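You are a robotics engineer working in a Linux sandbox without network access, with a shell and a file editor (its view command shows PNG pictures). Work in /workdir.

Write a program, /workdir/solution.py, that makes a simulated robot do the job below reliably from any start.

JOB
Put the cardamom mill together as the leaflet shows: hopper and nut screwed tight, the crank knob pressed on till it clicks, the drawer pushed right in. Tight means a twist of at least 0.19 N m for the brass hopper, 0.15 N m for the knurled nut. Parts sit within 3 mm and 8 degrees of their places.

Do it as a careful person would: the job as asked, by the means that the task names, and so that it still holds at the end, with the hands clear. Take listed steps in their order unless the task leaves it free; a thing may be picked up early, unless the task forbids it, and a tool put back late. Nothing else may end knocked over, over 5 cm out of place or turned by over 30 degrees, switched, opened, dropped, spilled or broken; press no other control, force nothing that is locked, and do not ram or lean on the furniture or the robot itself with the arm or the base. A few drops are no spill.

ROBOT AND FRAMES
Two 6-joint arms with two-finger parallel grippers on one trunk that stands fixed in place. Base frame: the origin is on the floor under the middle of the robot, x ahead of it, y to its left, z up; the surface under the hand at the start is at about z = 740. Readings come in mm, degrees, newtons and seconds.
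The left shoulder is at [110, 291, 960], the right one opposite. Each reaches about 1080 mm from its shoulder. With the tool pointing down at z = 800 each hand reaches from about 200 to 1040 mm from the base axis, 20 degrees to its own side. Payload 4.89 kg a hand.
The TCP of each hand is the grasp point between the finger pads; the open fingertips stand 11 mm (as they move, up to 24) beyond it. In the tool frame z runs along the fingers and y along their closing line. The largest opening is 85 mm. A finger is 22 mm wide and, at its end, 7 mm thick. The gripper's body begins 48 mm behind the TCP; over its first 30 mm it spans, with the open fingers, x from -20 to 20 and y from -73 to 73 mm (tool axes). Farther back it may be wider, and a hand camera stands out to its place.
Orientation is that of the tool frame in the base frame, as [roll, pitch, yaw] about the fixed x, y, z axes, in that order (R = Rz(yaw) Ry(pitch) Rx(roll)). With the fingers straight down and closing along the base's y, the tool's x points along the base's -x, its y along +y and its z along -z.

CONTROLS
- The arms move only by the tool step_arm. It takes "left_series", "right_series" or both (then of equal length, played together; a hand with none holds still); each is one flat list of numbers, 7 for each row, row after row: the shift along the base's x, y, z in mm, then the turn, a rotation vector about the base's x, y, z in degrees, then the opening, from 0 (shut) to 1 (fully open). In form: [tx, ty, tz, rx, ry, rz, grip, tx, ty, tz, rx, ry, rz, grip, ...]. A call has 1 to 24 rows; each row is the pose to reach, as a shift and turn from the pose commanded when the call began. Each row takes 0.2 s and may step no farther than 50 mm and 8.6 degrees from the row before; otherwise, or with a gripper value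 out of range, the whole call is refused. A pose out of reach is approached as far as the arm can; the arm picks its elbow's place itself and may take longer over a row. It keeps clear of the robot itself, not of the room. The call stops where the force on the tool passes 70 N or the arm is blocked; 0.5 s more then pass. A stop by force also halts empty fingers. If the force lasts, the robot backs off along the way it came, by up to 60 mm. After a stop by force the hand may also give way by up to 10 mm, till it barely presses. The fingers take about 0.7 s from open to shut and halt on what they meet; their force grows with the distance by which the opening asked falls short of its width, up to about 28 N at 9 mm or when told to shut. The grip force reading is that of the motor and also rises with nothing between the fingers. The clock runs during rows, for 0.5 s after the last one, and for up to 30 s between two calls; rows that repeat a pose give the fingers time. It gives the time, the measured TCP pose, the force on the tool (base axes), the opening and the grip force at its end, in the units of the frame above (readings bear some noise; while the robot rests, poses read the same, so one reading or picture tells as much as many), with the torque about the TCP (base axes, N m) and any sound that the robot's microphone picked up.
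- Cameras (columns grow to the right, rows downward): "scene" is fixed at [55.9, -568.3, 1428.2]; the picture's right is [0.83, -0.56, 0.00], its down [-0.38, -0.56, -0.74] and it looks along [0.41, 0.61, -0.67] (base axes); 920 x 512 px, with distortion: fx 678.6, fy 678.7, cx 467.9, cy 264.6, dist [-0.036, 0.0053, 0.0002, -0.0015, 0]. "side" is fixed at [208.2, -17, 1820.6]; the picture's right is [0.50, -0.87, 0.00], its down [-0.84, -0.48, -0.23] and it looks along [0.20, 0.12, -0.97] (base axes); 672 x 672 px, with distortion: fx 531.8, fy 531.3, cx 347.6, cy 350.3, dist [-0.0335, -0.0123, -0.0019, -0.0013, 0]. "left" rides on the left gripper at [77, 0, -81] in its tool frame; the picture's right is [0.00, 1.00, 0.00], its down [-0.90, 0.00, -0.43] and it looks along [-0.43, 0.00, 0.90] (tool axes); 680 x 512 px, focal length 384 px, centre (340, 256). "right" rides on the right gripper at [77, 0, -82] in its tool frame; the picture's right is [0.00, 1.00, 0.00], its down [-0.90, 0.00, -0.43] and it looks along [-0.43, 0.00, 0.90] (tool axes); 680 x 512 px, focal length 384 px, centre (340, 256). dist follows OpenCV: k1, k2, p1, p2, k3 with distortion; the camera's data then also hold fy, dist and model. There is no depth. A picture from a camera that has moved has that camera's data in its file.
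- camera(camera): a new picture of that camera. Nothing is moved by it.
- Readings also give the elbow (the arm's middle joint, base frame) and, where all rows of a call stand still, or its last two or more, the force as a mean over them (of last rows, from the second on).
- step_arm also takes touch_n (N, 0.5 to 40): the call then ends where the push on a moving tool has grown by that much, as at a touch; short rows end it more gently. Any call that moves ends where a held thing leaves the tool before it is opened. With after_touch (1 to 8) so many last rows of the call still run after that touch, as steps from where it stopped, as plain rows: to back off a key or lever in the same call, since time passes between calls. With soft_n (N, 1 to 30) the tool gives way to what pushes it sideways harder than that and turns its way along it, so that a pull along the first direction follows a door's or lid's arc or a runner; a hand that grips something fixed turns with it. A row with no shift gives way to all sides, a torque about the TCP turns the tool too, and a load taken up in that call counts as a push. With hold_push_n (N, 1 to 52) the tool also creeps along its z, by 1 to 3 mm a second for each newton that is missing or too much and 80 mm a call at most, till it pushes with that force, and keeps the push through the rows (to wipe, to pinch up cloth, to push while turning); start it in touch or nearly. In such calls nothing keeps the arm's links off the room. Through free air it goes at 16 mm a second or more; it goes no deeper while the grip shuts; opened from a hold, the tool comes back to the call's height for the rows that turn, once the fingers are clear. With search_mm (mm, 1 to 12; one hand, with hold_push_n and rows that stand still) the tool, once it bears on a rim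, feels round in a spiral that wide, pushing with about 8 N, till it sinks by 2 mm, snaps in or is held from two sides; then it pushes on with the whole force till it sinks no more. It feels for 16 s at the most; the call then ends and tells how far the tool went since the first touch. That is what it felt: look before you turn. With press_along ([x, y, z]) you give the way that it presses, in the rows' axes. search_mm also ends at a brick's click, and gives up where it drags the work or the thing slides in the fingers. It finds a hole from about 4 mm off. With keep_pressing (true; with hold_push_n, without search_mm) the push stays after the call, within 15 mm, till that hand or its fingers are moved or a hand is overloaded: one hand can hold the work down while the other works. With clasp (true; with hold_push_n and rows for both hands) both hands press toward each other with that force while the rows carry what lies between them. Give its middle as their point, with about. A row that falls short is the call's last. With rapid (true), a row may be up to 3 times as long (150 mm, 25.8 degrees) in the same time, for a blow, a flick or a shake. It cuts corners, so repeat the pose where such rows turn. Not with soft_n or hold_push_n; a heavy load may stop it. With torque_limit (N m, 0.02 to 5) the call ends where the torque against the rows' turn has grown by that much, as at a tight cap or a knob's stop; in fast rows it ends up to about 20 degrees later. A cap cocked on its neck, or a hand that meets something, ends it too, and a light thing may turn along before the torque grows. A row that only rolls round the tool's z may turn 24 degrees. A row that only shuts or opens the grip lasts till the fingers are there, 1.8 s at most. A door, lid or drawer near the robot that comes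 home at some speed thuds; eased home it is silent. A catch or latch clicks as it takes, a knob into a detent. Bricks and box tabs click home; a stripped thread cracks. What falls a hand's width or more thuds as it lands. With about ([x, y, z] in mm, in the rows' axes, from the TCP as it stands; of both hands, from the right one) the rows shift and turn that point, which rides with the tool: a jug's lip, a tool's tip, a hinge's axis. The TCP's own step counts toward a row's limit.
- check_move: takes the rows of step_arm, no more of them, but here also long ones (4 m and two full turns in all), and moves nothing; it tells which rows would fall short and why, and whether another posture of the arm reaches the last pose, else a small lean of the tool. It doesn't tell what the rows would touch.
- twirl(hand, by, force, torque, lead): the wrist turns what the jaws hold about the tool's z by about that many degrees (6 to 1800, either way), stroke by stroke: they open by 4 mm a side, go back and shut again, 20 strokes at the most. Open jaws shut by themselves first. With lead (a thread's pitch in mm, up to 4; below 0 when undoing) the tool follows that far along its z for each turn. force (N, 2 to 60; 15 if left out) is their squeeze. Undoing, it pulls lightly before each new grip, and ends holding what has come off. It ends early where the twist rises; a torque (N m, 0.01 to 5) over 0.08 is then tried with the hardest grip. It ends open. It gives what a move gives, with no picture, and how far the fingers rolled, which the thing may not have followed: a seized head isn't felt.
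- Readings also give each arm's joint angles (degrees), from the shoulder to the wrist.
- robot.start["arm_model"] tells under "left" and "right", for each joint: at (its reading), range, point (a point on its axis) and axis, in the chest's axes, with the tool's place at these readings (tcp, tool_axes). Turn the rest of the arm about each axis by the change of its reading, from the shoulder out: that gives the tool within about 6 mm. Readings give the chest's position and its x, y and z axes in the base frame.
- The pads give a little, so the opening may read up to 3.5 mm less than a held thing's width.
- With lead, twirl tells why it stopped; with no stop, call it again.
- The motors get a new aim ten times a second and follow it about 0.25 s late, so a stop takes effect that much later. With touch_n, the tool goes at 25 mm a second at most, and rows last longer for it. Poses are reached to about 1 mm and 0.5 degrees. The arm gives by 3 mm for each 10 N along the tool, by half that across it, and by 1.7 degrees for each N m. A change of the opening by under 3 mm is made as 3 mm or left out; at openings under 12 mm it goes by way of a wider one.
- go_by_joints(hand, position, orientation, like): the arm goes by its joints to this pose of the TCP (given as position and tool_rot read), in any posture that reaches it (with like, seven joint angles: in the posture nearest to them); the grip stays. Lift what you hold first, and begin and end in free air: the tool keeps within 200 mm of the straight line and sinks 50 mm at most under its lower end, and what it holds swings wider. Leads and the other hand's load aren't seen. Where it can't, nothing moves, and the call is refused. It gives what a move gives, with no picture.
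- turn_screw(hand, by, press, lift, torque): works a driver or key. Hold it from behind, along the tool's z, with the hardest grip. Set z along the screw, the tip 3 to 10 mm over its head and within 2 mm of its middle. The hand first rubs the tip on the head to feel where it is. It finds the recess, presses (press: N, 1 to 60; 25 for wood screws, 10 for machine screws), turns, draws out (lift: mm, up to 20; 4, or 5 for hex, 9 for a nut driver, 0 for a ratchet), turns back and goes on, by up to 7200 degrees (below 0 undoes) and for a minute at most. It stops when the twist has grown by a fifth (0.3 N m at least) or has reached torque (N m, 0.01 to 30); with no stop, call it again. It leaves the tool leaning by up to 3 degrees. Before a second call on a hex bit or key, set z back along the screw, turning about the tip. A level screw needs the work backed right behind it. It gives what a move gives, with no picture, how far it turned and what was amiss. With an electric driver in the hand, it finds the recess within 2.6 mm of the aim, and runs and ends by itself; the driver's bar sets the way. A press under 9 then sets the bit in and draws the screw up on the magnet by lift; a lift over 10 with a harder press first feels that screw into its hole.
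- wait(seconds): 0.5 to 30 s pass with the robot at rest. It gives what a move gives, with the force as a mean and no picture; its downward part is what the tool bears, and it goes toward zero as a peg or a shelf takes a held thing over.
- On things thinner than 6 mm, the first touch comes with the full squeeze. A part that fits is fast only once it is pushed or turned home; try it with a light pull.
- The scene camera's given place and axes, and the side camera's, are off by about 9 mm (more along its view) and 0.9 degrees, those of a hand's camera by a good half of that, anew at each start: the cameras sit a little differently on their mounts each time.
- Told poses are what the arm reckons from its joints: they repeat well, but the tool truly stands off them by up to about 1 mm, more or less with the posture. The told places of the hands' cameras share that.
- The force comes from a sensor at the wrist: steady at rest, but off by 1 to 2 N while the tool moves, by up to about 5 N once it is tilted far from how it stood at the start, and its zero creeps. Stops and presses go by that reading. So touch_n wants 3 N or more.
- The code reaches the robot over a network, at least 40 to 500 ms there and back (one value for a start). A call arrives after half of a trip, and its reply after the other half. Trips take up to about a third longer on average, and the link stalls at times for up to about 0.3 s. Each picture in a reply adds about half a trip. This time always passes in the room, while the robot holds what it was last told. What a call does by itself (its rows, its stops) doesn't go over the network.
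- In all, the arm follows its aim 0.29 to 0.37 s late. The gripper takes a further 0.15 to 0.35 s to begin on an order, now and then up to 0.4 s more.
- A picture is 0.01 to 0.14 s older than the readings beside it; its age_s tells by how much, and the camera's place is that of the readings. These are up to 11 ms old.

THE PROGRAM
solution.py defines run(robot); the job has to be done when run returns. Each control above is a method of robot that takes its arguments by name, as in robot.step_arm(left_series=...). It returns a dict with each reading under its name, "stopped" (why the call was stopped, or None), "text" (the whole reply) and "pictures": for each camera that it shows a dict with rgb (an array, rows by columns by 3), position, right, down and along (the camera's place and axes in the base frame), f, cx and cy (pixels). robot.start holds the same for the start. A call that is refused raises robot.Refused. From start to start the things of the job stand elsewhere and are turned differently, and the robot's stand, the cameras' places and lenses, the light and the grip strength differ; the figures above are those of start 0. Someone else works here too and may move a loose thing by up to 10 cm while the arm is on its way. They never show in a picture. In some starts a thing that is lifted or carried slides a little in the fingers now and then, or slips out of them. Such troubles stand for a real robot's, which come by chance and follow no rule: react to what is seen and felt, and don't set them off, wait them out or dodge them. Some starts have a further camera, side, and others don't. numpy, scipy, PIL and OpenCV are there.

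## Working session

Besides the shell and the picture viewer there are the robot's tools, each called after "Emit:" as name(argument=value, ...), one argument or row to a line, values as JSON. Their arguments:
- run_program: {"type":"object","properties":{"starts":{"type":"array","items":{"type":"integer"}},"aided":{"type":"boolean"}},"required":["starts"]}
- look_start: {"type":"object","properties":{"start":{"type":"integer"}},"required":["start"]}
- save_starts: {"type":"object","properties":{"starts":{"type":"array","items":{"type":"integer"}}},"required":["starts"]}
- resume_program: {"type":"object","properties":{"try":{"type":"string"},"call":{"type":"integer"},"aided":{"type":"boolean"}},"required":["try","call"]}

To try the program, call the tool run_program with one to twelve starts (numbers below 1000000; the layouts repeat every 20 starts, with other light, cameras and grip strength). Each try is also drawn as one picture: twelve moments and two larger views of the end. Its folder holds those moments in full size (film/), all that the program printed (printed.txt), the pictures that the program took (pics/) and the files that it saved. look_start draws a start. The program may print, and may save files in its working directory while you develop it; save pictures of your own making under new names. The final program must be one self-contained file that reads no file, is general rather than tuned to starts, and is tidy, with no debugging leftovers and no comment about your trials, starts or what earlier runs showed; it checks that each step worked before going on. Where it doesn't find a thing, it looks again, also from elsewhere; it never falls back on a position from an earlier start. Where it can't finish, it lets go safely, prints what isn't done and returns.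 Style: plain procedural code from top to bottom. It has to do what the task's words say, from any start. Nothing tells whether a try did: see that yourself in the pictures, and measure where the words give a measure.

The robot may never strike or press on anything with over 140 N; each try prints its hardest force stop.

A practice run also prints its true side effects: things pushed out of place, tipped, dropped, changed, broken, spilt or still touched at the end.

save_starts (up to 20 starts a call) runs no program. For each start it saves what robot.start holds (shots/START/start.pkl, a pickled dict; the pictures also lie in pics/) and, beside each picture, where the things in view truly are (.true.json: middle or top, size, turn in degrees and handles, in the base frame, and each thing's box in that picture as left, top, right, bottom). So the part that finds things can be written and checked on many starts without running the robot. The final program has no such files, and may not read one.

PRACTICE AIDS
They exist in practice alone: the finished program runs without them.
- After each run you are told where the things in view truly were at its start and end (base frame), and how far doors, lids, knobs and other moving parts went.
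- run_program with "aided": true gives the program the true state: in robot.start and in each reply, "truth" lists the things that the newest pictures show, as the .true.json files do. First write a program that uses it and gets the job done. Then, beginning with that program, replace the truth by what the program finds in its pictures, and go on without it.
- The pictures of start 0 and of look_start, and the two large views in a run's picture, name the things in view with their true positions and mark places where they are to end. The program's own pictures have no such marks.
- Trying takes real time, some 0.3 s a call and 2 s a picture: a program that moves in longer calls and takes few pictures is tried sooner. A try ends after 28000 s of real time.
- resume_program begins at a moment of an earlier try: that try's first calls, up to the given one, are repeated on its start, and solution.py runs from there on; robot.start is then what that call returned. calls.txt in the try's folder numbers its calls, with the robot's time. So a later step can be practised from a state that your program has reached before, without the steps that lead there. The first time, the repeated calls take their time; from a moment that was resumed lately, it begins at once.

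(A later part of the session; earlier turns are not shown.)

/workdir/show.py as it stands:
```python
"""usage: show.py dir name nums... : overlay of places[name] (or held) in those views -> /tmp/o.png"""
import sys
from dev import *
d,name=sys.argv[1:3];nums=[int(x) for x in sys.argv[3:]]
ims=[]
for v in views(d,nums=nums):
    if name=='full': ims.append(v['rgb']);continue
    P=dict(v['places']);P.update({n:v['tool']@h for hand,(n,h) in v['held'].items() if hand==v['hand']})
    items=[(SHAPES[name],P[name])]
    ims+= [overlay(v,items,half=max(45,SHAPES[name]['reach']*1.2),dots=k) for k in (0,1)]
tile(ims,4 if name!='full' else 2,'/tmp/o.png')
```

Emit:
run_program(
  starts=[148,142,143,144,146,147,149,150,151],
)

```text
start 148: the program ran to its end; ended at 1215 s after 517 calls; force stops 0; side effects: none; picture: runs/033_start148/film.png
truly, at the start (base frame, mm): mill cabinet middle [522.0, 62.0, 783.0], turned -6.0 degrees; mill shaft middle [515.0, -83.0, 815.0], turned -90.0 degrees; cone burr middle [473.0, -246.0, 753.0], turned -47.0 degrees; ring burr middle [563.0, 456.0, 751.0], turned -167.0 degrees; bearing ring middle [273.0, 345.0, 757.0], turned -97.0 degrees; hopper lid middle [465.0, 505.0, 745.0], turned -48.0 degrees; crank arm middle [556.0, -224.0, 752.0], turned 0.0 degrees; thick washer middle [365.0, -83.0, 760.0], turned -90.0 degrees; mill drawer middle [305.0, 231.0, 766.0], turned -161.0 degrees; brass hopper middle [510.0, 380.0, 779.0], turned 90.0 degrees; knurled nut middle [403.0, -155.0, 757.0], turned 10.0 degrees; crank knob middle [395.0, -244.0, 753.0], turned 140.0 degrees; leaflet middle [742.0, 45.0, 873.0], turned -95.0 degrees; draining board middle [405.0, -125.0, 753.0], turned -90.0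 degrees; bamboo board middle [405.0, 335.0, 745.0], turned -90.0 degrees
truly, at the end (base frame, mm): mill cabinet middle [524.0, 84.0, 783.0], turned -25.0 degrees; mill shaft middle [524.0, 83.0, 861.0], turned -122.0 degrees; cone burr middle [524.0, 83.0, 829.0], turned -114.0 degrees; ring burr middle [524.0, 83.0, 827.0], turned 155.0 degrees; bearing ring middle [524.0, 84.0, 875.0], turned 151.0 degrees; hopper lid middle [524.0, 84.0, 887.0], turned -23.0 degrees; crank arm middle [556.0, 69.0, 912.0], turned -25.0 degrees; thick washer middle [525.0, 83.0, 914.0], turned 172.0 degrees; mill drawer middle [518.0, 70.0, 771.0], turned -25.0 degrees; brass hopper middle [524.0, 84.0, 845.0], turned 151.0 degrees; knurled nut middle [525.0, 83.0, 923.0], turned -70.0 degrees; crank knob middle [589.0, 53.0, 923.0], turned 150.0 degrees
nut: the nut isn't where it was
The mill is put together.

start 142: the program ran to its end; ended at 1021 s after 473 calls; force stops 0; side effects: none; picture: runs/033_start142/film.png
truly, at the start (base frame, mm): mill cabinet middle [535.0, 23.0, 783.0], turned 10.0 degrees; mill shaft middle [550.0, -148.0, 815.0], turned -93.0 degrees; cone burr middle [416.0, -297.0, 751.0], turned 172.0 degrees; ring burr middle [556.0, 267.0, 761.0], turned -165.0 degrees; bearing ring middle [404.0, 233.0, 757.0], turned -78.0 degrees; hopper lid middle [407.0, 431.0, 745.0], turned -5.0 degrees; crank arm middle [614.0, -249.0, 757.0], turned -51.0 degrees; thick washer middle [400.0, -140.0, 760.0], turned -93.0 degrees; mill drawer middle [326.0, 363.0, 767.0], turned 1.0 degrees; brass hopper middle [565.0, 396.0, 776.0], turned -20.0 degrees; knurled nut middle [452.0, -144.0, 757.0], turned -137.0 degrees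; crank knob middle [471.0, -228.0, 767.0], turned 87.0 degrees; bamboo board middle [455.0, 285.0, 745.0], turned -90.0 degrees; draining board middle [438.0, -184.0, 753.0], turned -93.0 degrees; leaflet middle [787.0, 45.0, 873.0], turned -89.0 degrees
truly, at the end (base frame, mm): mill cabinet middle [535.0, 24.0, 783.0], turned -2.0 degrees; mill shaft middle [536.0, 24.0, 861.0], turned 172.0 degrees; cone burr middle [535.0, 24.0, 829.0], turned 180.0 degrees; ring burr middle [534.0, 25.0, 827.0], turned 177.0 degrees; bearing ring middle [535.0, 24.0, 875.0], turned 179.0 degrees; hopper lid middle [535.0, 24.0, 887.0], turned 15.0 degrees; crank arm middle [570.0, 23.0, 911.0], turned -1.0 degrees; thick washer middle [537.0, 24.0, 914.0], turned -150.0 degrees; mill drawer middle [535.0, 9.0, 771.0], turned -1.0 degrees; brass hopper middle [535.0, 24.0, 845.0], turned 4.0 degrees; knurled nut middle [536.0, 24.0, 923.0], turned -159.0 degrees; crank knob middle [606.0, 23.0, 922.0], turned -50.0 degrees
The mill is put together.

start 143: the program ran to its end; ended at 1328 s after 572 calls; force stops 0; side effects: none; picture: runs/033_start143/film.png
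truly, at the start (base frame, mm): mill cabinet middle [677.0, -21.0, 783.0], turned 67.0 degrees; mill shaft middle [715.0, -183.0, 815.0], turned -90.0 degrees; cone burr middle [705.0, -352.0, 753.0], turned 105.0 degrees; ring burr middle [714.0, 188.0, 761.0], turned -88.0 degrees; bearing ring middle [642.0, 213.0, 757.0], turned 7.0 degrees; hopper lid middle [607.0, 314.0, 755.0], turned -13.0 degrees; crank arm middle [515.0, -324.0, 752.0], turned 1.0 degrees; thick washer middle [565.0, -183.0, 760.0], turned -90.0 degrees; mill drawer middle [487.0, 222.0, 767.0], turned 151.0 degrees; brass hopper middle [712.0, 281.0, 779.0], turned 92.0 degrees; knurled nut middle [566.0, -251.0, 757.0], turned -50.0 degrees; crank knob middle [643.0, -321.0, 758.0], turned -86.0 degrees; bamboo board middle [608.0, 233.0, 745.0], turned -88.0 degrees; draining board middle [605.0, -225.0, 753.0], turned -90.0 degrees; leaflet middle [948.0, 36.0, 873.0], turned -102.0 degrees
truly, at the end (base frame, mm): mill cabinet middle [640.0, -5.0, 783.0], turned 46.0 degrees; mill shaft middle [641.0, -5.0, 861.0], turned 38.0 degrees; cone burr middle [640.0, -5.0, 829.0], turned 106.0 degrees; ring burr middle [640.0, -5.0, 827.0], turned -133.0 degrees; bearing ring middle [640.0, -5.0, 875.0], turned 41.0 degrees; hopper lid middle [640.0, -5.0, 887.0], turned 28.0 degrees; crank arm middle [665.0, 20.0, 912.0], turned 46.0 degrees; thick washer middle [641.0, -4.0, 914.0], turned -93.0 degrees; mill drawer middle [651.0, -16.0, 771.0], turned 46.0 degrees; brass hopper middle [640.0, -5.0, 845.0], turned 158.0 degrees; knurled nut middle [641.0, -4.0, 923.0], turned -41.0 degrees; crank knob middle [690.0, 46.0, 922.0], turned 176.0 degrees
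ring burr: the ring burr isn't where it was
drawer: the drawer isn't where it was
The mill is put together.

start 144: the program ran to its end; ended at 1063 s after 488 calls; force stops 0; side effects: none; picture: runs/033_start144/film.png
truly, at the start (base frame, mm): mill cabinet middle [493.0, -4.0, 783.0], turned -161.0 degrees; mill shaft middle [515.0, -183.0, 815.0], turned -90.0 degrees; cone burr middle [366.0, -332.0, 753.0], turned 6.0 degrees; ring burr middle [562.0, 168.0, 759.0], turned -155.0 degrees; bearing ring middle [442.0, 183.0, 757.0], turned -59.0 degrees; hopper lid middle [383.0, 308.0, 755.0], turned 110.0 degrees; crank arm middle [312.0, -286.0, 762.0], turned -106.0 degrees; thick washer middle [365.0, -183.0, 760.0], turned -90.0 degrees; mill drawer middle [267.0, 148.0, 767.0], turned -94.0 degrees; brass hopper middle [519.0, 258.0, 779.0], turned 83.0 degrees; knurled nut middle [434.0, -215.0, 757.0], turned -172.0 degrees; crank knob middle [476.0, -323.0, 757.0], turned -85.0 degrees; bamboo board middle [410.0, 225.0, 745.0], turned -97.0 degrees; draining board middle [405.0, -225.0, 753.0], turned -90.0 degrees; leaflet middle [742.0, -5.0, 873.0], turned -96.0 degrees
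truly, at the end (base frame, mm): mill cabinet middle [492.0, -4.0, 783.0], turned -162.0 degrees; mill shaft middle [491.0, -5.0, 861.0], turned -170.0 degrees; cone burr middle [492.0, -5.0, 829.0], turned 125.0 degrees; ring burr middle [492.0, -4.0, 827.0], turned -163.0 degrees; bearing ring middle [492.0, -5.0, 875.0], turned 18.0 degrees; hopper lid middle [492.0, -5.0, 887.0], turned 117.0 degrees; crank arm middle [458.0, -15.0, 911.0], turned -162.0 degrees; thick washer middle [491.0, -6.0, 914.0], turned 41.0 degrees; mill drawer middle [487.0, 10.0, 771.0], turned -162.0 degrees; brass hopper middle [492.0, -4.0, 845.0], turned 147.0 degrees; knurled nut middle [490.0, -5.0, 923.0], turned -12.0 degrees; crank knob middle [424.0, -27.0, 922.0], turned -13.0 degrees
The mill is put together.

start 146: the program ran to its end; ended at 1147 s after 465 calls; force stops 0; side effects: none; picture: runs/033_start146/film.png
truly, at the start (base frame, mm): mill cabinet middle [604.0, -51.0, 783.0], turned -87.0 degrees; mill shaft middle [615.0, -183.0, 815.0], turned -90.0 degrees; cone burr middle [542.0, -323.0, 753.0], turned -2.0 degrees; ring burr middle [700.0, 323.0, 751.0], turned 135.0 degrees; bearing ring middle [489.0, 204.0, 757.0], turned 82.0 degrees; hopper lid middle [415.0, 342.0, 753.0], turned -53.0 degrees; crank arm middle [477.0, -339.0, 758.0], turned -103.0 degrees; thick washer middle [465.0, -183.0, 760.0], turned -90.0 degrees; mill drawer middle [388.0, 218.0, 767.0], turned 95.0 degrees; brass hopper middle [569.0, 351.0, 774.0], turned -81.0 degrees; knurled nut middle [512.0, -214.0, 757.0], turned -19.0 degrees; crank knob middle [540.0, -267.0, 767.0], turned 90.0 degrees; draining board middle [505.0, -225.0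, 753.0], turned -90.0 degrees; bamboo board middle [495.0, 232.0, 745.0], turned -95.0 degrees; leaflet middle [806.0, -32.0, 873.0], turned -90.0 degrees
truly, at the end (base frame, mm): mill cabinet middle [605.0, -52.0, 783.0], turned -97.0 degrees; mill shaft middle [605.0, -52.0, 861.0], turned 165.0 degrees; cone burr middle [605.0, -52.0, 829.0], turned 174.0 degrees; ring burr middle [604.0, -51.0, 827.0], turned 84.0 degrees; bearing ring middle [606.0, -52.0, 875.0], turned 83.0 degrees; hopper lid middle [605.0, -52.0, 887.0], turned -87.0 degrees; crank arm middle [601.0, -87.0, 911.0], turned -98.0 degrees; thick washer middle [606.0, -53.0, 914.0], turned 116.0 degrees; mill drawer middle [590.0, -50.0, 771.0], turned -97.0 degrees; brass hopper middle [605.0, -52.0, 845.0], turned -54.0 degrees; knurled nut middle [605.0, -53.0, 923.0], turned 179.0 degrees; crank knob middle [596.0, -122.0, 922.0], turned -159.0 degrees
ring burr: the ring burr isn't where it was
The mill is put together.

start 147: the program ran to its end; ended at 869 s after 415 calls; force stops 0; side effects: none; picture: runs/033_start147/film.png
truly, at the start (base frame, mm): mill cabinet middle [570.0, 8.0, 783.0], turned -117.0 degrees; mill shaft middle [615.0, -183.0, 815.0], turned -90.0 degrees; cone burr middle [639.0, -278.0, 763.0], turned -95.0 degrees; ring burr middle [671.0, 280.0, 751.0], turned 44.0 degrees; bearing ring middle [490.0, 189.0, 757.0], turned -100.0 degrees; hopper lid middle [477.0, 398.0, 745.0], turned 104.0 degrees; crank arm middle [460.0, -344.0, 752.0], turned 10.0 degrees; thick washer middle [465.0, -183.0, 760.0], turned -90.0 degrees; mill drawer middle [364.0, 229.0, 767.0], turned -147.0 degrees; brass hopper middle [590.0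, 266.0, 779.0], turned 80.0 degrees; knurled nut middle [556.0, -217.0, 757.0], turned 79.0 degrees; crank knob middle [506.0, -273.0, 763.0], turned -58.0 degrees; draining board middle [505.0, -225.0, 753.0], turned -90.0 degrees; bamboo board middle [479.0, 240.0, 745.0], turned -100.0 degrees; leaflet middle [845.0, -83.0, 873.0], turned -71.0 degrees
truly, at the end (base frame, mm): mill cabinet middle [570.0, 8.0, 783.0], turned -126.0 degrees; mill shaft middle [570.0, 8.0, 861.0], turned 48.0 degrees; cone burr middle [570.0, 8.0, 829.0], turned 56.0 degrees; ring burr middle [570.0, 8.0, 827.0], turned 54.0 degrees; bearing ring middle [571.0, 8.0, 875.0], turned 56.0 degrees; hopper lid middle [571.0, 9.0, 887.0], turned 140.0 degrees; crank arm middle [550.0, -20.0, 912.0], turned -125.0 degrees; thick washer middle [570.0, 8.0, 914.0], turned 92.0 degrees; mill drawer middle [558.0, 17.0, 771.0], turned -125.0 degrees; brass hopper middle [570.0, 8.0, 845.0], turned 128.0 degrees; knurled nut middle [570.0, 8.0, 923.0], turned -65.0 degrees; crank knob middle [529.0, -49.0, 923.0], turned 42.0 degrees
The mill is put together.

start 149: the program ran to its end; ended at 1302 s after 538 calls; force stops 0; side effects: none; picture: runs/033_start149/film.png
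truly, at the start (base frame, mm): mill cabinet middle [598.0, -5.0, 783.0], turned -65.0 degrees; mill shaft middle [615.0, -183.0, 815.0], turned -90.0 degrees; cone burr middle [583.0, -271.0, 763.0], turned -124.0 degrees; ring burr middle [684.0, 266.0, 751.0], turned -90.0 degrees; bearing ring middle [553.0, 176.0, 757.0], turned -69.0 degrees; hopper lid middle [580.0, 378.0, 745.0], turned 93.0 degrees; crank arm middle [503.0, -305.0, 762.0], turned -84.0 degrees; thick washer middle [465.0, -183.0, 760.0], turned -90.0 degrees; mill drawer middle [398.0, 225.0, 767.0], turned 57.0 degrees; brass hopper middle [610.0, 280.0, 779.0], turned 90.0 degrees; knurled nut middle [527.0, -224.0, 757.0], turned 168.0 degrees; crank knob middle [554.0, -339.0, 753.0], turned -90.0 degrees; draining board middle [505.0, -225.0, 753.0], turned -90.0 degrees; bamboo board middle [505.0, 235.0, 745.0], turned -90.0 degrees; leaflet middle [855.0, -22.0, 873.0], turned -82.0 degrees
truly, at the end (base frame, mm): mill cabinet middle [599.0, -4.0, 783.0], turned -66.0 degrees; mill shaft middle [599.0, -4.0, 861.0], turned -72.0 degrees; cone burr middle [599.0, -4.0, 829.0], turned 116.0 degrees; ring burr middle [598.0, -4.0, 827.0], turned 116.0 degrees; bearing ring middle [599.0, -4.0, 875.0], turned -63.0 degrees; hopper lid middle [599.0, -4.0, 887.0], turned 88.0 degrees; crank arm middle [613.0, -36.0, 911.0], turned -65.0 degrees; thick washer middle [598.0, -5.0, 914.0], turned 144.0 degrees; mill drawer middle [585.0, -10.0, 771.0], turned -66.0 degrees; brass hopper middle [599.0, -4.0, 845.0], turned 152.0 degrees; knurled nut middle [599.0, -5.0, 923.0], turned 69.0 degrees; crank knob middle [628.0, -69.0, 923.0], turned 80.0 degrees
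knob: the knob slipped out
knob: the knob slipped out
The mill is put together.

start 150: the program ran to its end; ended at 1150 s after 587 calls; force stops 0; side effects: none; picture: runs/033_start150/film.png
truly, at the start (base frame, mm): mill cabinet middle [515.0, 33.0, 783.0], turned 3.0 degrees; mill shaft middle [531.0, -140.0, 815.0], turned -93.0 degrees; cone burr middle [349.0, -272.0, 758.0], turned -28.0 degrees; ring burr middle [590.0, 362.0, 751.0], turned -83.0 degrees; bearing ring middle [437.0, 219.0, 757.0], turned -20.0 degrees; hopper lid middle [410.0, 453.0, 745.0], turned 29.0 degrees; crank arm middle [560.0, -277.0, 752.0], turned 15.0 degrees; thick washer middle [381.0, -133.0, 760.0], turned -93.0 degrees; mill drawer middle [275.0, 222.0, 767.0], turned -166.0 degrees; brass hopper middle [482.0, 308.0, 779.0], turned -165.0 degrees; knurled nut middle [427.0, -173.0, 757.0], turned 173.0 degrees; crank knob middle [439.0, -331.0, 753.0], turned 110.0 degrees; draining board middle [419.0, -177.0, 753.0], turned -93.0 degrees; leaflet middle [754.0, 69.0, 873.0], turned -83.0 degrees; bamboo board middle [405.0, 285.0, 745.0], turned -90.0 degrees
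truly, at the end (base frame, mm): mill cabinet middle [516.0, 32.0, 783.0], turned -6.0 degrees; mill shaft middle [516.0, 32.0, 861.0], turned -99.0 degrees; cone burr middle [516.0, 31.0, 829.0], turned 140.0 degrees; ring burr middle [515.0, 32.0, 827.0], turned -4.0 degrees; bearing ring middle [516.0, 32.0, 875.0], turned -6.0 degrees; hopper lid middle [516.0, 32.0, 887.0], turned 56.0 degrees; crank arm middle [521.0, 66.0, 909.0], turned 81.0 degrees; thick washer middle [383.0, -127.0, 760.0], turned -167.0 degrees; mill drawer middle [275.0, 222.0, 767.0], turned -166.0 degrees; brass hopper middle [516.0, 32.0, 845.0], turned -113.0 degrees; knurled nut middle [425.0, -156.0, 757.0], turned 171.0 degrees; crank knob middle [439.0, -331.0, 753.0], turned 110.0 degrees
washer: the grip on the washer failed
washer: the washer isn't found
washer: the washer isn't found
washer: the washer isn't found
washer: the washer isn't found
washer: the washer isn't found
washer: the washer isn't found
washer: the washer isn't found
washer: the washer isn't found
washer: the washer isn't found
washer: the washer isn't found
washer: the washer isn't found
Not done: washer, nut, knob, crank's direction, drawer, last check of the crank

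start 151: the program ran to its end; ended at 903 s after 428 calls; force stops 0; side effects: none; picture: runs/033_start151/film.png
truly, at the start (base frame, mm): mill cabinet middle [475.0, -41.0, 783.0], turned -33.0 degrees; mill shaft middle [515.0, -233.0, 815.0], turned -90.0 degrees; cone burr middle [445.0, -381.0, 753.0], turned 26.0 degrees; ring burr middle [541.0, 166.0, 761.0], turned 41.0 degrees; bearing ring middle [425.0, 137.0, 757.0], turned -90.0 degrees; hopper lid middle [371.0, 356.0, 745.0], turned -14.0 degrees; crank arm middle [379.0, -384.0, 758.0], turned -77.0 degrees; thick washer middle [365.0, -233.0, 760.0], turned -90.0 degrees; mill drawer middle [304.0, 182.0, 767.0], turned 28.0 degrees; brass hopper middle [481.0, 320.0, 769.0], turned 161.0 degrees; knurled nut middle [440.0, -233.0, 757.0], turned 90.0 degrees; crank knob middle [440.0, -317.0, 767.0], turned 90.0 degrees; draining board middle [405.0, -275.0, 753.0], turned -90.0 degrees; leaflet middle [709.0, 22.0, 873.0], turned -96.0 degrees; bamboo board middle [405.0, 185.0, 745.0], turned -90.0 degrees
truly, at the end (base frame, mm): mill cabinet middle [475.0, -41.0, 783.0], turned -45.0 degrees; mill shaft middle [476.0, -41.0, 861.0], turned -143.0 degrees; cone burr middle [476.0, -41.0, 829.0], turned -77.0 degrees; ring burr middle [475.0, -40.0, 827.0], turned -48.0 degrees; bearing ring middle [475.0, -41.0, 875.0], turned -39.0 degrees; hopper lid middle [475.0, -41.0, 887.0], turned -33.0 degrees; crank arm middle [500.0, -65.0, 911.0], turned -45.0 degrees; thick washer middle [477.0, -41.0, 914.0], turned -163.0 degrees; mill drawer middle [465.0, -51.0, 771.0], turned -45.0 degrees; brass hopper middle [475.0, -41.0, 845.0], turned -159.0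 degrees; knurled nut middle [476.0, -42.0, 923.0], turned 29.0 degrees; crank knob middle [526.0, -91.0, 922.0], turned -43.0 degrees
The mill is put together.
```

```bash
cd /workdir; sed -n '/== washer pick/,$p' runs/033_start150/log.txt | grep -v "still" | cut -c1-230 | head -40; for s in 143 146 148; do grep -B4 -A22 TROUBLE runs/033_start$s/log.txt | grep "TROUBLE\|close\|search\|other way" | cut -c1-200; echo; done
```

```text
[489 v56 c131] == washer pick cpu 75
[497 v58 c133] flips washer [0.58]
[497 v58 c133] close washer [ 380.2  -133.08  758.11] yaw -8.4 tilt [1.45 3.79] 0.61 unlike 0.9
[497 v58 c133] route washer right True pick [ 380.82 -131.47  782.51   -3.8     1.45  -16.51] place [514.68  32.29 934.8    0.    -0.    14.67] 0.25
[502 v59 c135] close washer [ 380.21 -132.97  758.16] yaw -6.9 tilt [1.89 2.15] 0.57 unlike 1.8
[507 v59 c137] gripped washer 4.1 off [-0.05  0.35  0.17] F [0.2 0.5 1. ]
[510 v59 c139] TROUBLE washer the grip on the washer failed
[515 v59 c140] == survey cpu 77
[564 v71 c156] flips draining board [0.53 0.36]
[564 v71 c156] search draining board [ 415.07 -153.7   737.82] yaw -96.1 tilt [-0.22  0.15] 0.53 before 0.18 [0.27 0.16 0.13 0.1  0.09] [ 0.18 -0.29  0.17]
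[564 v71 c156] flips nut [0.59 0.32]
[564 v71 c156] search nut [ 425.1  -156.36  749.78] yaw -0.9 tilt [-2.15  2.21] 0.62 before 0.18 [0.26 0.25 0.15 0.1  0.08] [ 0.22 -1.    0.06]
[564 v71 c156] flips washer [0.18]
[564 v71 c156] flips washer [0.25]
[564 v71 c156] other way washer 0.27 0.28 [ 384.95 -121.95  753.49] yaw -121.0 tilt [ -0.73 -24.22]
[564 v71 c156] search washer [ 384.74 -123.24  753.62] yaw -1.8 tilt [14.45  2.18] 0.27 before 0.18 [0.04 0.02 0.02 0.02 0.02] [ 0.18 -0.27 -0.17]
[564 v71 c156] TROUBLE washer the washer isn't found
[576 v71 c157] == survey cpu 86
[624 v83 c172] flips washer [0.18]
[624 v83 c172] flips washer [0.24]
[624 v83 c172] other way washer 0.26 0.28 [ 384.94 -120.91  753.34] yaw -80.1 tilt [  8.49 -30.79]
[624 v83 c172] search washer [ 385.   -122.14  752.85] yaw 3.0 tilt [ 5.38 -2.53] 0.26 before 0.18 [0.04 0.04 0.01 0.01 0.01] [ 0.18 -0.27 -0.14]
[624 v83 c172] TROUBLE washer the washer isn't found
[635 v83 c173] == survey cpu 92
[683 v95 c189] flips washer [0.22]
[683 v95 c189] flips washer [0.26]
[683 v95 c189] other way washer 0.31 0.29 [ 385.4  -121.69  753.53] yaw -99.4 tilt [  1.96 -23.43]
[683 v95 c189] search washer [ 384.82 -121.79  751.14] yaw 0.1 tilt [  7.23 -12.22] 0.31 before 0.18 [0.05 0.03 0.03 0.01 0.  ] [ 0.18 -0.27 -0.11]
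[683 v95 c189] TROUBLE washer the washer isn't found
[692 v95 c190] == survey cpu 96
[740 v107 c205] flips washer [0.21]
[740 v107 c205] flips washer [0.25]
[740 v107 c205] other way washer 0.30 0.29 [ 385.1  -121.59  752.82] yaw -80.1 tilt [  4.03 -28.28]
[740 v107 c205] search washer [ 384.77 -121.71  751.11] yaw 1.3 tilt [ 10.05 -15.45] 0.30 before 0.18 [0.06 0.04 0.02 0.01 0.01] [ 0.18 -0.28 -0.13]
[740 v107 c205] TROUBLE washer the washer isn't found
[750 v107 c206] == survey cpu 102
[797 v119 c221] flips washer [0.2]
[797 v119 c221] flips washer [0.25]
[797 v119 c221] other way washer 0.29 0.28 [ 385.35 -121.45  753.17] yaw -79.5 tilt [  7.64 -27.75]
[797 v119 c221] search washer [ 384.45 -121.42  751.09] yaw 4.0 tilt [ 14.16 -15.5 ] 0.29 before 0.18 [0.05 0.04 0.02 0.01 0.01] [ 0.18 -0.28 -0.2 ]
[264 v31 c67] close ring burr [714.15 187.31 749.19] yaw 91.3 tilt [-0.52  0.69] 0.69 unlike 1.4
[270 v32 c69] close ring burr [714.17 187.32 749.19] yaw 91.3 tilt [-0.53  0.67] 0.23 unlike 1.9
[270 v32 c69] TROUBLE ring burr the ring burr isn't where it was
[328 v44 c86] search hopper [724.21 283.07 749.77] yaw 51.8 tilt [-0.57 -0.28] 0.67 before 0.18 [0.28 0.28 0.27 0.27 0.19] [ 0.34 -1.02 -0.51]
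[328 v44 c86] search ring burr [715.33 188.03 750.04] yaw 91.7 tilt [-0.32 -0.  ] 0.65 before 0.18 [0.32 0.06 0.04 0.03 0.03] [0.03 0.05 0.17]
[356 v46 c89] close ring burr [715.76 187.79 749.14] yaw 91.4 tilt [-0.51  0.61] 0.70 unlike 1.4
[363 v47 c91] close ring burr [715.66 187.8  749.18] yaw 91.4 tilt [-0.39  0.51] 0.75 unlike 1.8
[1153 v109 c284] close drawer [506.67 204.2  808.65] yaw 149.5 tilt [29.08 49.36] 0.16 unlike 3.4
[1153 v109 c284] TROUBLE drawer the drawer isn't where it was
[1212 v121 c301] search drawer [471.41 151.77 750.54] yaw 149.1 tilt [ 0.18 -0.37] 0.66 before 0.18 [0.34 0.34 0.31 0.3  0.29] [ 0.22 -0.22 -0.51]
[1255 v122 c304] close drawer [471.65 151.76 749.51] yaw 149.2 tilt [ 0.39 -0.45] 0.69 unlike 0.8
[1260 v123 c306] close drawer [471.72 151.78 749.21] yaw 149.1 tilt [ 0.03 -0.46] 0.64 unlike 1.5

[233 v28 c54] close ring burr [699.32 322.35 739.57] yaw -44.9 tilt [-0.13  0.16] 0.65 unlike 1.2
[239 v29 c56] close ring burr [699.32 322.34 739.55] yaw -44.9 tilt [-0.11  0.17] 0.07 unlike 1.2
[239 v29 c56] TROUBLE ring burr the ring burr isn't where it was
[301 v41 c73] search ring burr [756.17 380.22 740.1 ] yaw 132.8 tilt [-0.21  0.29] 0.71 before 0.18 [0.38 0.36 0.28 0.28 0.11] [0.   0.02 0.03]
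[318 v43 c75] close ring burr [756.07 380.51 739.96] yaw 133.4 tilt [-0.06 -0.16] 0.71 unlike 0.8
[324 v44 c77] close ring burr [756.18 380.42 739.77] yaw 133.6 tilt [-0.04 -0.1 ] 0.71 unlike 0.9

[625 v67 c158] close nut [ 403.26 -155.07  749.84] yaw -11.4 tilt [-0.35  1.01] 0.63 unlike 1.0
[630 v68 c160] close nut [ 403.25 -155.09  749.8 ] yaw -2.6 tilt [-0.21  1.04] 0.09 unlike 0.4
[630 v68 c160] TROUBLE nut the nut isn't where it was
[691 v80 c177] search nut [ 462.14 -173.51  750.54] yaw 1.9 tilt [ 0.73 -1.25] 0.68 before 0.18 [0.31 0.3  0.16 0.11 0.04] [ 0.27 -1.11 -0.09]
[709 v82 c180] close nut [ 462.16 -174.1   749.92] yaw 2.3 tilt [-0.35  0.76] 0.62 unlike 1.3
[715 v83 c182] close nut [ 462.09 -174.04  750.02] yaw 2.3 tilt [0.06 0.38] 0.59 unlike 1.6
```

```bash
cd /workdir && python3 sumlog.py runs/033_start14[2-79] runs/033_start151 | grep -v "^ *$" | awk '{printf "%s ", $0} /####/{print ""}' | sed 's/#####/\n#####/g; s/  */ /g' | sed 's/{step_arm None \[.heard: snap.\]}/SNAP/g' | cut -c1-1500
```

```text
##### runs/033_start142 [1016 v103 c272] cra 
 <survey 0> 55 v12 cabinet: 103 v14 shaft: c.67 R c.68 h.67/.68 z75.6 >56.8 far1.4(.64) 147 v20 cone: c.69 R(stage) c.67 186 v23 cone: c.66 R c.68 h.50/.55 z158.3 >158.3 z158.6 >158.6 z102.0 far0.6(.69) 240 v29 ring: c.66 L c.60 h.51/.51 z76.6 cab0.46 far0.4(.71) 290 v35 hopper: c.63 L c.59 h.52/.52 z82.2 far0.7(.59) 396 v41 bearing: c.61 L c.59 h.50/.50 z128.0 far0.9(.51) 443 v47 lid: c.76 L c.69 h.58/.58 z143.0 far1.0(.67) 485 v53 crank: c.71 R c.74 h.72/.78 z161.6 far1.4(.71) 528 v59 washer: c.74 R c.74 h.74/.77 z174.8 far1.2(.71) 564 v65 nut: c.68 R c.66 h.68/.68 z182.6 far1.3(.65) 786 v72 knob: c.84 R c.89 h.72/.79 z181.4 >167.0 SNAP far-0.0(.63) 851 v78 crank: off-80.0 [-57.41 71.34] off-0.2 [0.91 0.25] <survey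 878> 932 v95 drawer: c.51 L c.51 h.57/.56 y-52.29 far0.0(.54) 1009 v101 crank: off-0.3 [0.84 0.32] 
##### runs/033_start143 [1323 v128 c326] cra 
 <survey 0> 60 v12 cabinet: {shift cabinet by [ 0. 40. 0.] yaw -12.0 tilt [-0. 0.]} 128 v15 cabinet: 146 v17 shaft: c.64 R c.67 h.75/.75 z57.3 far0.4(.69) 199 v23 cone: c.56 R c.51 h.58/.59 z103.6 far0.9(.58) 250 v29 ring: c.69 L c.23 !!! 270 v32 ring burr the ring burr isn't where it was <survey 276> 328 v44 ring: c.70 L c.75 h.74/.75 z77.7 far0.3(.66) 399 v50 hopper: c.72 L c.69 h.67/.67 z82.8 far0.7(.68) 504 v56 bearing: c.63 L c.70 h.65/.66 z128.3 far1.5(.63) 552 v62 lid: c.77 L c.81 h.72/.73 z142.8 far1.4(.76) 595 v68 crank: c.60 R c.74 h.56/.58 z161.2 far3.0(.63) 646 v74 washer: c.71 R c.61 h.76/.76 z175.0 far1.8(.65) 684 v80 nut: c.59 R c.59 h.58/.61 z182.4 far-0.1(.61) 906 v87 knob: c.77 R(stage) c.74 952 v90 knob: c.75 R c.76 h.68/.74 z167.7 SNAP far0.4(.73) 1021 v96 crank: off-32.5 [-8.9 38.95] off0.6 [ 1.22 -0.8 ] 1050 v101 drawer: c.64 L(stage) c.59 1087 v104 drawer: c.69 L(stage) c.67 1140 v107 drawer: c.16 !!! 1153 v109 drawer the drawer isn't where it was <survey 1159> 1212 v121 drawer: c.69 R c.64 h.64/.64 y-56.36 far0.5(.57) 1314 v126 crank: off-0.0 [1.23 0. ] 
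##### runs/033_start144 [1058 v94 c296] cran 
 <survey 0> 57 v12 cabinet: 100 v14 shaft: c.65 R c.64 h.72/.72 z56.5 far0.7(.63) 150 v20 cone: c.59 R c.65 h.45/.46 z159.4 >159.4 z159.5 >159.5 z159.2 >159.2 z159.6 >159.6 z101.4 far-0.3(.64) 222 v26 ring: c.76 L c.75 h.67/.66 z84.9 >83.9 >84.4 z84.2 >84.1 z84.5 >84.5 z84.4 >84.3 z85.2 >85.0 z87.5 >87.2 z84.9 >84.8 z85.7 >85.1 z84.5 >84.4 z84.5 >84.2 far-0.1(.73) 320 v32 hopper: c.78 L c.79 h.75/.75 z82.9 far1.5(.71) 422 v38 bearing: c.76 L c.72 h.72/.73 z128.5 far1.4(.67) 465 v44 lid: c.82 L c.82 h.77/.77 z143.1 far1.1(.87) 508 v50 crank: c.73 R c.76 h.62/.67 z161.3 far1.9(.68) 556 v56 washer: c.74 R c.70 h.76/.77 z174.4 far1.4(.71) 598 v62 nut: c.62 R c.65 h.66/.67 z182.3 far1.1(.58) 814 v69 knob: c.81 R(stage) c.80 859 v72 knob: c.79 R c.87 h.71/.77 z182.4 >167.8 SNAP far0.9(.80) 927 v78 crank: off110.8 [-95.81 -67.88] off0.6 [ 1.8 -0.79] off-0.2 [1.61 0.23] 988 v86 drawer: c.70 L c.72 h.76/.76 y-52.16 far-0.1(.66) 1051 v92 crank: off0.0 [ 1.36 -0.01] 
##### runs/033_start146 [1141 v103 c269] cra 
 <survey 0> 64 v12 cabinet: 113 v14 shaft: c.73 R c.71 h.80/.80 z56.6 far0.5(.69) 164 v20 cone: c.63 R c.63 h.61/.63 z101.5 far0.5(.66) 220 v26 ring: c.65 L c.07 !!! 239 v29 ring burr the ring burr isn't where it was <survey 244> 301 v41 ring: c.71 L c.71 h.56/.60 z76.7 far0.1(.76) 366 v47 hopper: c.76 L c.74 h.68/.67 z82.5 far0.9(.67) 477 v53 bearing: c.68 L c.74 h.69/.69 z128.2 far0.4(.67) 530 v59 lid: c.76 L c.75 h.66/.66 z142.8 far1.2(.78) 581 v65 crank: c.72 R c.73 h.72/.77 z160.2 far1.5(.70) 636 v71 washer: c.74 R c.71 h.73/.75 z173.3 far2.4(.70) 681 v77 nut: c.66 R c.64 h.64/.64 z182.4 far0.0(.65) 919 v84 knob: c.85 R c.88 h.65/.76 z185.1 >184.6 z185.0 >184.8 z185.1 >184.9 z184.4 >183.5 >183.3 z185.1 >184.9 z183.6 >169.9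 SNAP far0.7(.73) 1018 v90 crank: off-179.4 [-141.8 0.77] off0.5 [ 0.73 -0.61] 1060 v95 drawer: c.68 R c.71 h.71/.72 y-51.77 far1.1(.55) 1134 v101 crank: off0.8 [ 0.81 -0.98] 
##### runs/033_start147 [864 v88 c238] crank 
 <survey 0> 52 v12 cabinet: 97 v14 shaft: c.67 R c.61 h.55/.55 z55.8 far0.2(.62) 137 v20 cone: c.54 R c.52 h.45/.50 z102.0 far0.7(.60) 180 v26 ring: c.74 L c.86 h.70/.70 z77.6 far0.7(.66) 228 v32 hopper: c.78 L c.75 h.74/.74 z82.9 far1.2(.71) 325 v38 bearing: c.69 L c.68 h.70/.70 z128.3 far1.2(.66) 368 v44 lid: c.84 L c.83 h.73/.72 z143.0 far1.3(.83) 406 v50 crank: c.63 R c.79 h.77/.80 z160.7 far0.8(.58) 445 v56 washer: c.65 R c.62 h.68/.68 z172.5 far-0.4(.62) 479 v62 nut: c.56 R c.62 h.57/.62 z182.2 far0.4(.56) 700 v69 knob: c.77 R c.86 h.71/.78 z166.7 SNAP far0.8(.75) 757 v75 crank: off154.4 [-135.12 -31.14] off0.3 [ 0.31 -0.33] 800 v80 drawer: c.64 L c.69 h.73/.73 y-70.31 y-52.63 far0.7(.57) 858 v86 crank: off0.3 [ 0.28 -0.38] 
##### runs/033_start149 [1296 v124 c306] cra 
 <survey 0> 64 v12 cabinet: 110 v14 shaft: c.60 R c.72 h.66/.63 z57.1 far0.7(.61) 171 v20 cone: c.59 R c.62 h.58/.60 z102.3 far0.7(.60) 226 v26 ring: c.72 L c.80 h.74/.76 z77.6 far0.2(.67) 296 v32 hopper: c.75 L c.72 h.71/.70 z82.6 far0.8(.69) 408 v38 bearing: c.66 L c.76 h.66/.67 z128.4 far1.1(.67) 459 v44 lid: c.78 L c.78 h.71/.73 z143.0 far1.7(.81) 507 v50 crank: c.67 R c.73 h.72/.77 z161.2 far1.5(.58) 560 v56 washer: c.67 R c.66 h.66/.68 z173.4 far0.7(.66) 606 v62 nut: c.65 R c.68 h.63/.64 z182.4 far0.5(.60) 841 v69 knob: c.82 R c.83 {step_arm stopped in row 4 (right hand): the held thing left the tool; the commanded pose is now the measured one []} !!! 863 v72 knob the knob slipped out <survey 868> 926 v84 knob: c.78 R(stage) c.80 {step_arm stopped in row 4 (right hand): the held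 thing left the tool; the commanded pose is now the measured one []} !!! 967 v87 knob the knob slipped out <survey 971> 1030 v99 knob: c.81 R c.82 h.69/.75 z167.7 SNAP far0.5(.69) 1121 v105 crank: off-149.9 [-132.66 36.31] off-4.2 [-0.82 5.09] off-1.4 [0.02 1.73] off-0.2 [0.39 0.25] 1219 v116 drawer: c.63 R c.61 h.74/.75 y-58.13 far0.0(.54) 1289 v122 crank: off0.6 [-0.18 -0.71] 
##### runs/033_start151 [899 v91 c244] crank 
 <survey 0> 53 v12 cabinet: 101 v14 shaft: c.57 R c.65 h.69/.72 z56.8 far0.5(.68) 146 v20 cone: c.62 R c.64 h.59/.60 z101.5 far0.7(.66) 191 v26 ring: c.64 L c.64 h.56/.57 z85.2 >83.9 >84.1 z87.4 >86.4 >85.3 >84.8 z84.9 >77.7 far0.3(.75) 255 v32 hopper: c.70 L c.73 h.26/.61 z82.8 far0.8(.68) 352 v38 bearing: c.65 L c.66 h.59/.60 z128.3 far0.5(.61) 394 v44 lid: c.79 L c.79 h.64/.64 z142.9 far1.5(.75) 434 v50 crank: c.74 R c.76 h.75/.80 z161.6 far2.2(.63) 477 v56 washer: c.71 R c.68 h.71/.71 z174.8 far2.4(.74) 513 v62 nut: c.67 R c.70 h.65/.66 z182.6 far1.0(.63) 735 v69 knob: c.84 R c.93 h.70/.74 z168.0 SNAP far0.9(.78) 789 v75 crank: off-103.9 [-87.37 70.43] off-0.1 [2.44 0.16] off-0.2 [0.96 0.2 ] 836 v83 drawer: c.68 R c.71 h.73/.64 y-51.98 far0.9(.59) 893 v89 crank: off-0.4 [0.91 0.54] 
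```

```bash
cd /workdir && grep "drawer" runs/033_start142/log.txt | head -8 | cut -c1-220; echo; sed -n '/== drawer pick/,$p' runs/033_start143/log.txt | grep -v "still\|flips" | head -24 | cut -c1-220; echo; grep -A22 "== ring burr pick" runs/033_start143/log.txt | head -24 | cut -c1-200; python3 show.py runs/033_start143 full 30 31 32 45
```

```text
[55 v12 c17] flips drawer [0.63 0.38 0.44 0.64]
[55 v12 c17] flips drawer [0.63 0.39 0.42 0.63]
[55 v12 c17] other way drawer 0.36 0.38 [330.45 372.31 749.49] yaw 0.6 tilt [ 0.93 -0.36]
[55 v12 c17] search drawer [333.58 372.09 750.78] yaw -1.0 tilt [-6.82 -0.48] 0.36 before 0.18 [0.15 0.14 0.14 0.14 0.14] [ 0.29 -0.31 -0.78]
[932 v95 c248] flips drawer [0.7  0.44 0.44 0.55]
[932 v95 c248] flips drawer [0.99 0.61 0.55 0.7 ]
[932 v95 c248] other way drawer 0.40 0.55 [325.88 372.21 749.47] yaw 0.7 tilt [-0.   -0.12]
[932 v95 c248] search drawer [325.88 372.21 749.47] yaw 0.7 tilt [-0.   -0.12] 0.55 before 0.18 [0.17 0.16 0.15 0.14 0.14] [ 0.29 -0.3  -0.57]

[1050 v101 c253] == drawer pick cpu 121
[1060 v103 c255] close drawer [483.73 214.04 750.07] yaw 150.9 tilt [-0.16 -0.33] 0.64 unlike 1.2
[1060 v103 c255] route drawer left False pick [496.28 236.58 781.51   0.33  -0.16  67.44] place [520.5  199.28 781.28   0.    -0.   -49.6 ] 0.0
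[1065 v104 c257] close drawer [483.79 214.03 749.8 ] yaw 151.0 tilt [-0.06 -0.17] 0.59 unlike 1.0
[1071 v104 c259] gripped drawer 56.1 off [ 0.   -0.14 -0.64] F [ 0.3 -0.2  0.5]
[1087 v104 c265] == drawer pick cpu 124
[1103 v106 c269] close drawer [507.84 221.22 784.5 ] yaw 30.2 tilt [0.3  0.38] 0.69 unlike 1.0
[1103 v106 c269] route drawer left False pick [489.59 252.65 778.47 -34.22 -20.37 -72.78] place [517.68 231.83 826.33 -43.3   25.    36.29] 0.0
[1119 v107 c273] close drawer [507.83 221.24 784.38] yaw 30.2 tilt [0.33 0.12] 0.67 unlike 1.1
[1124 v107 c275] gripped drawer 56.1 off [-0.47  0.24 -0.26] F [-1.   0.4  2.2]
[1140 v107 c281] == drawer pick cpu 127
[1153 v109 c284] close drawer [506.67 204.2  808.65] yaw 149.5 tilt [29.08 49.36] 0.16 unlike 3.4
[1153 v109 c284] TROUBLE drawer the drawer isn't where it was
[1159 v109 c285] == survey cpu 128
[1212 v121 c301] search drawer [471.41 151.77 750.54] yaw 149.1 tilt [ 0.18 -0.37] 0.66 before 0.18 [0.34 0.34 0.31 0.3  0.29] [ 0.22 -0.22 -0.51]
[1212 v121 c301] == drawer pick cpu 175
[1255 v122 c304] close drawer [471.65 151.76 749.51] yaw 149.2 tilt [ 0.39 -0.45] 0.69 unlike 0.8
[1255 v122 c304] route drawer right True pick [ 485.19  173.84  780.87    0.45    0.39 -164.47] place [696.47 -59.89 784.12   0.02   0.03 117.13] 0.0
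[1260 v123 c306] close drawer [471.72 151.78 749.21] yaw 149.1 tilt [ 0.03 -0.46] 0.64 unlike 1.5
[1266 v123 c308] gripped drawer 56.1 off [-0.4  -0.19 -0.14] F [ 0.5  0.5 -0.1]
[1267 v123 c309] == drawer put cpu 176
[1279 v124 c311] held drawer | [-0.58  0.07 -0.34] [-0.46 -0.74 -0.19] 0.64 | [-0.58  0.09 -0.33] [-0.52 -0.75 -0.2 ] 0.64
[1279 v124 c311] cabinet out of sight
[1286 v124 c313] slide [ -0.57 -56.36  14.84] F [0.3 0.2 0.5]

[250 v29 c64] == ring burr pick cpu 56
[264 v31 c67] flips ring burr [0.66]
[264 v31 c67] close ring burr [714.15 187.31 749.19] yaw 91.3 tilt [-0.52  0.69] 0.69 unlike 1.4
[264 v31 c67] route ring burr left True pick [710.29 196.86 783.77 -28.65 -11.38 111.6 ] place [643.84   3.83 849.85 -29.06   7.45  90.31] 0.25
[270 v32 c69] close ring burr [714.17 187.32 749.19] yaw 91.3 tilt [-0.53  0.67] 0.23 unlike 1.9
[270 v32 c69] TROUBLE ring burr the ring burr isn't where it was
[276 v32 c70] == survey cpu 59
[328 v44 c86] still draining board 0.59 0.6
[328 v44 c86] still bamboo board 0.53 0.5
[328 v44 c86] still cabinet 0.56 0.1
[328 v44 c86] still drawer 0.65 0.5
[328 v44 c86] still hopper 0.17 1.5
[328 v44 c86] still bearing ring 0.72 0.4
[328 v44 c86] still lid 0.68 0.5
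[328 v44 c86] still crank 0.62 0.6
[328 v44 c86] still knob 0.72 0.1
[328 v44 c86] still nut 0.67 0.8
[328 v44 c86] still washer 0.69 0.7
[328 v44 c86] flips hopper [0.64 0.44]
[328 v44 c86] search hopper [724.21 283.07 749.77] yaw 51.8 tilt [-0.57 -0.28] 0.67 before 0.18 [0.28 0.28 0.27 0.27 0.19] [ 0.34 -1.02 -0.51]
[328 v44 c86] flips ring burr [0.62]
[328 v44 c86] search ring burr [715.33 188.03 750.04] yaw 91.7 tilt [-0.32 -0.  ] 0.65 before 0.18 [0.32 0.06 0.04 0.03 0.03] [0.03 0.05 0.17]
[328 v44 c86] == ring burr pick cpu 74
[356 v46 c89] flips ring burr [0.67]
```

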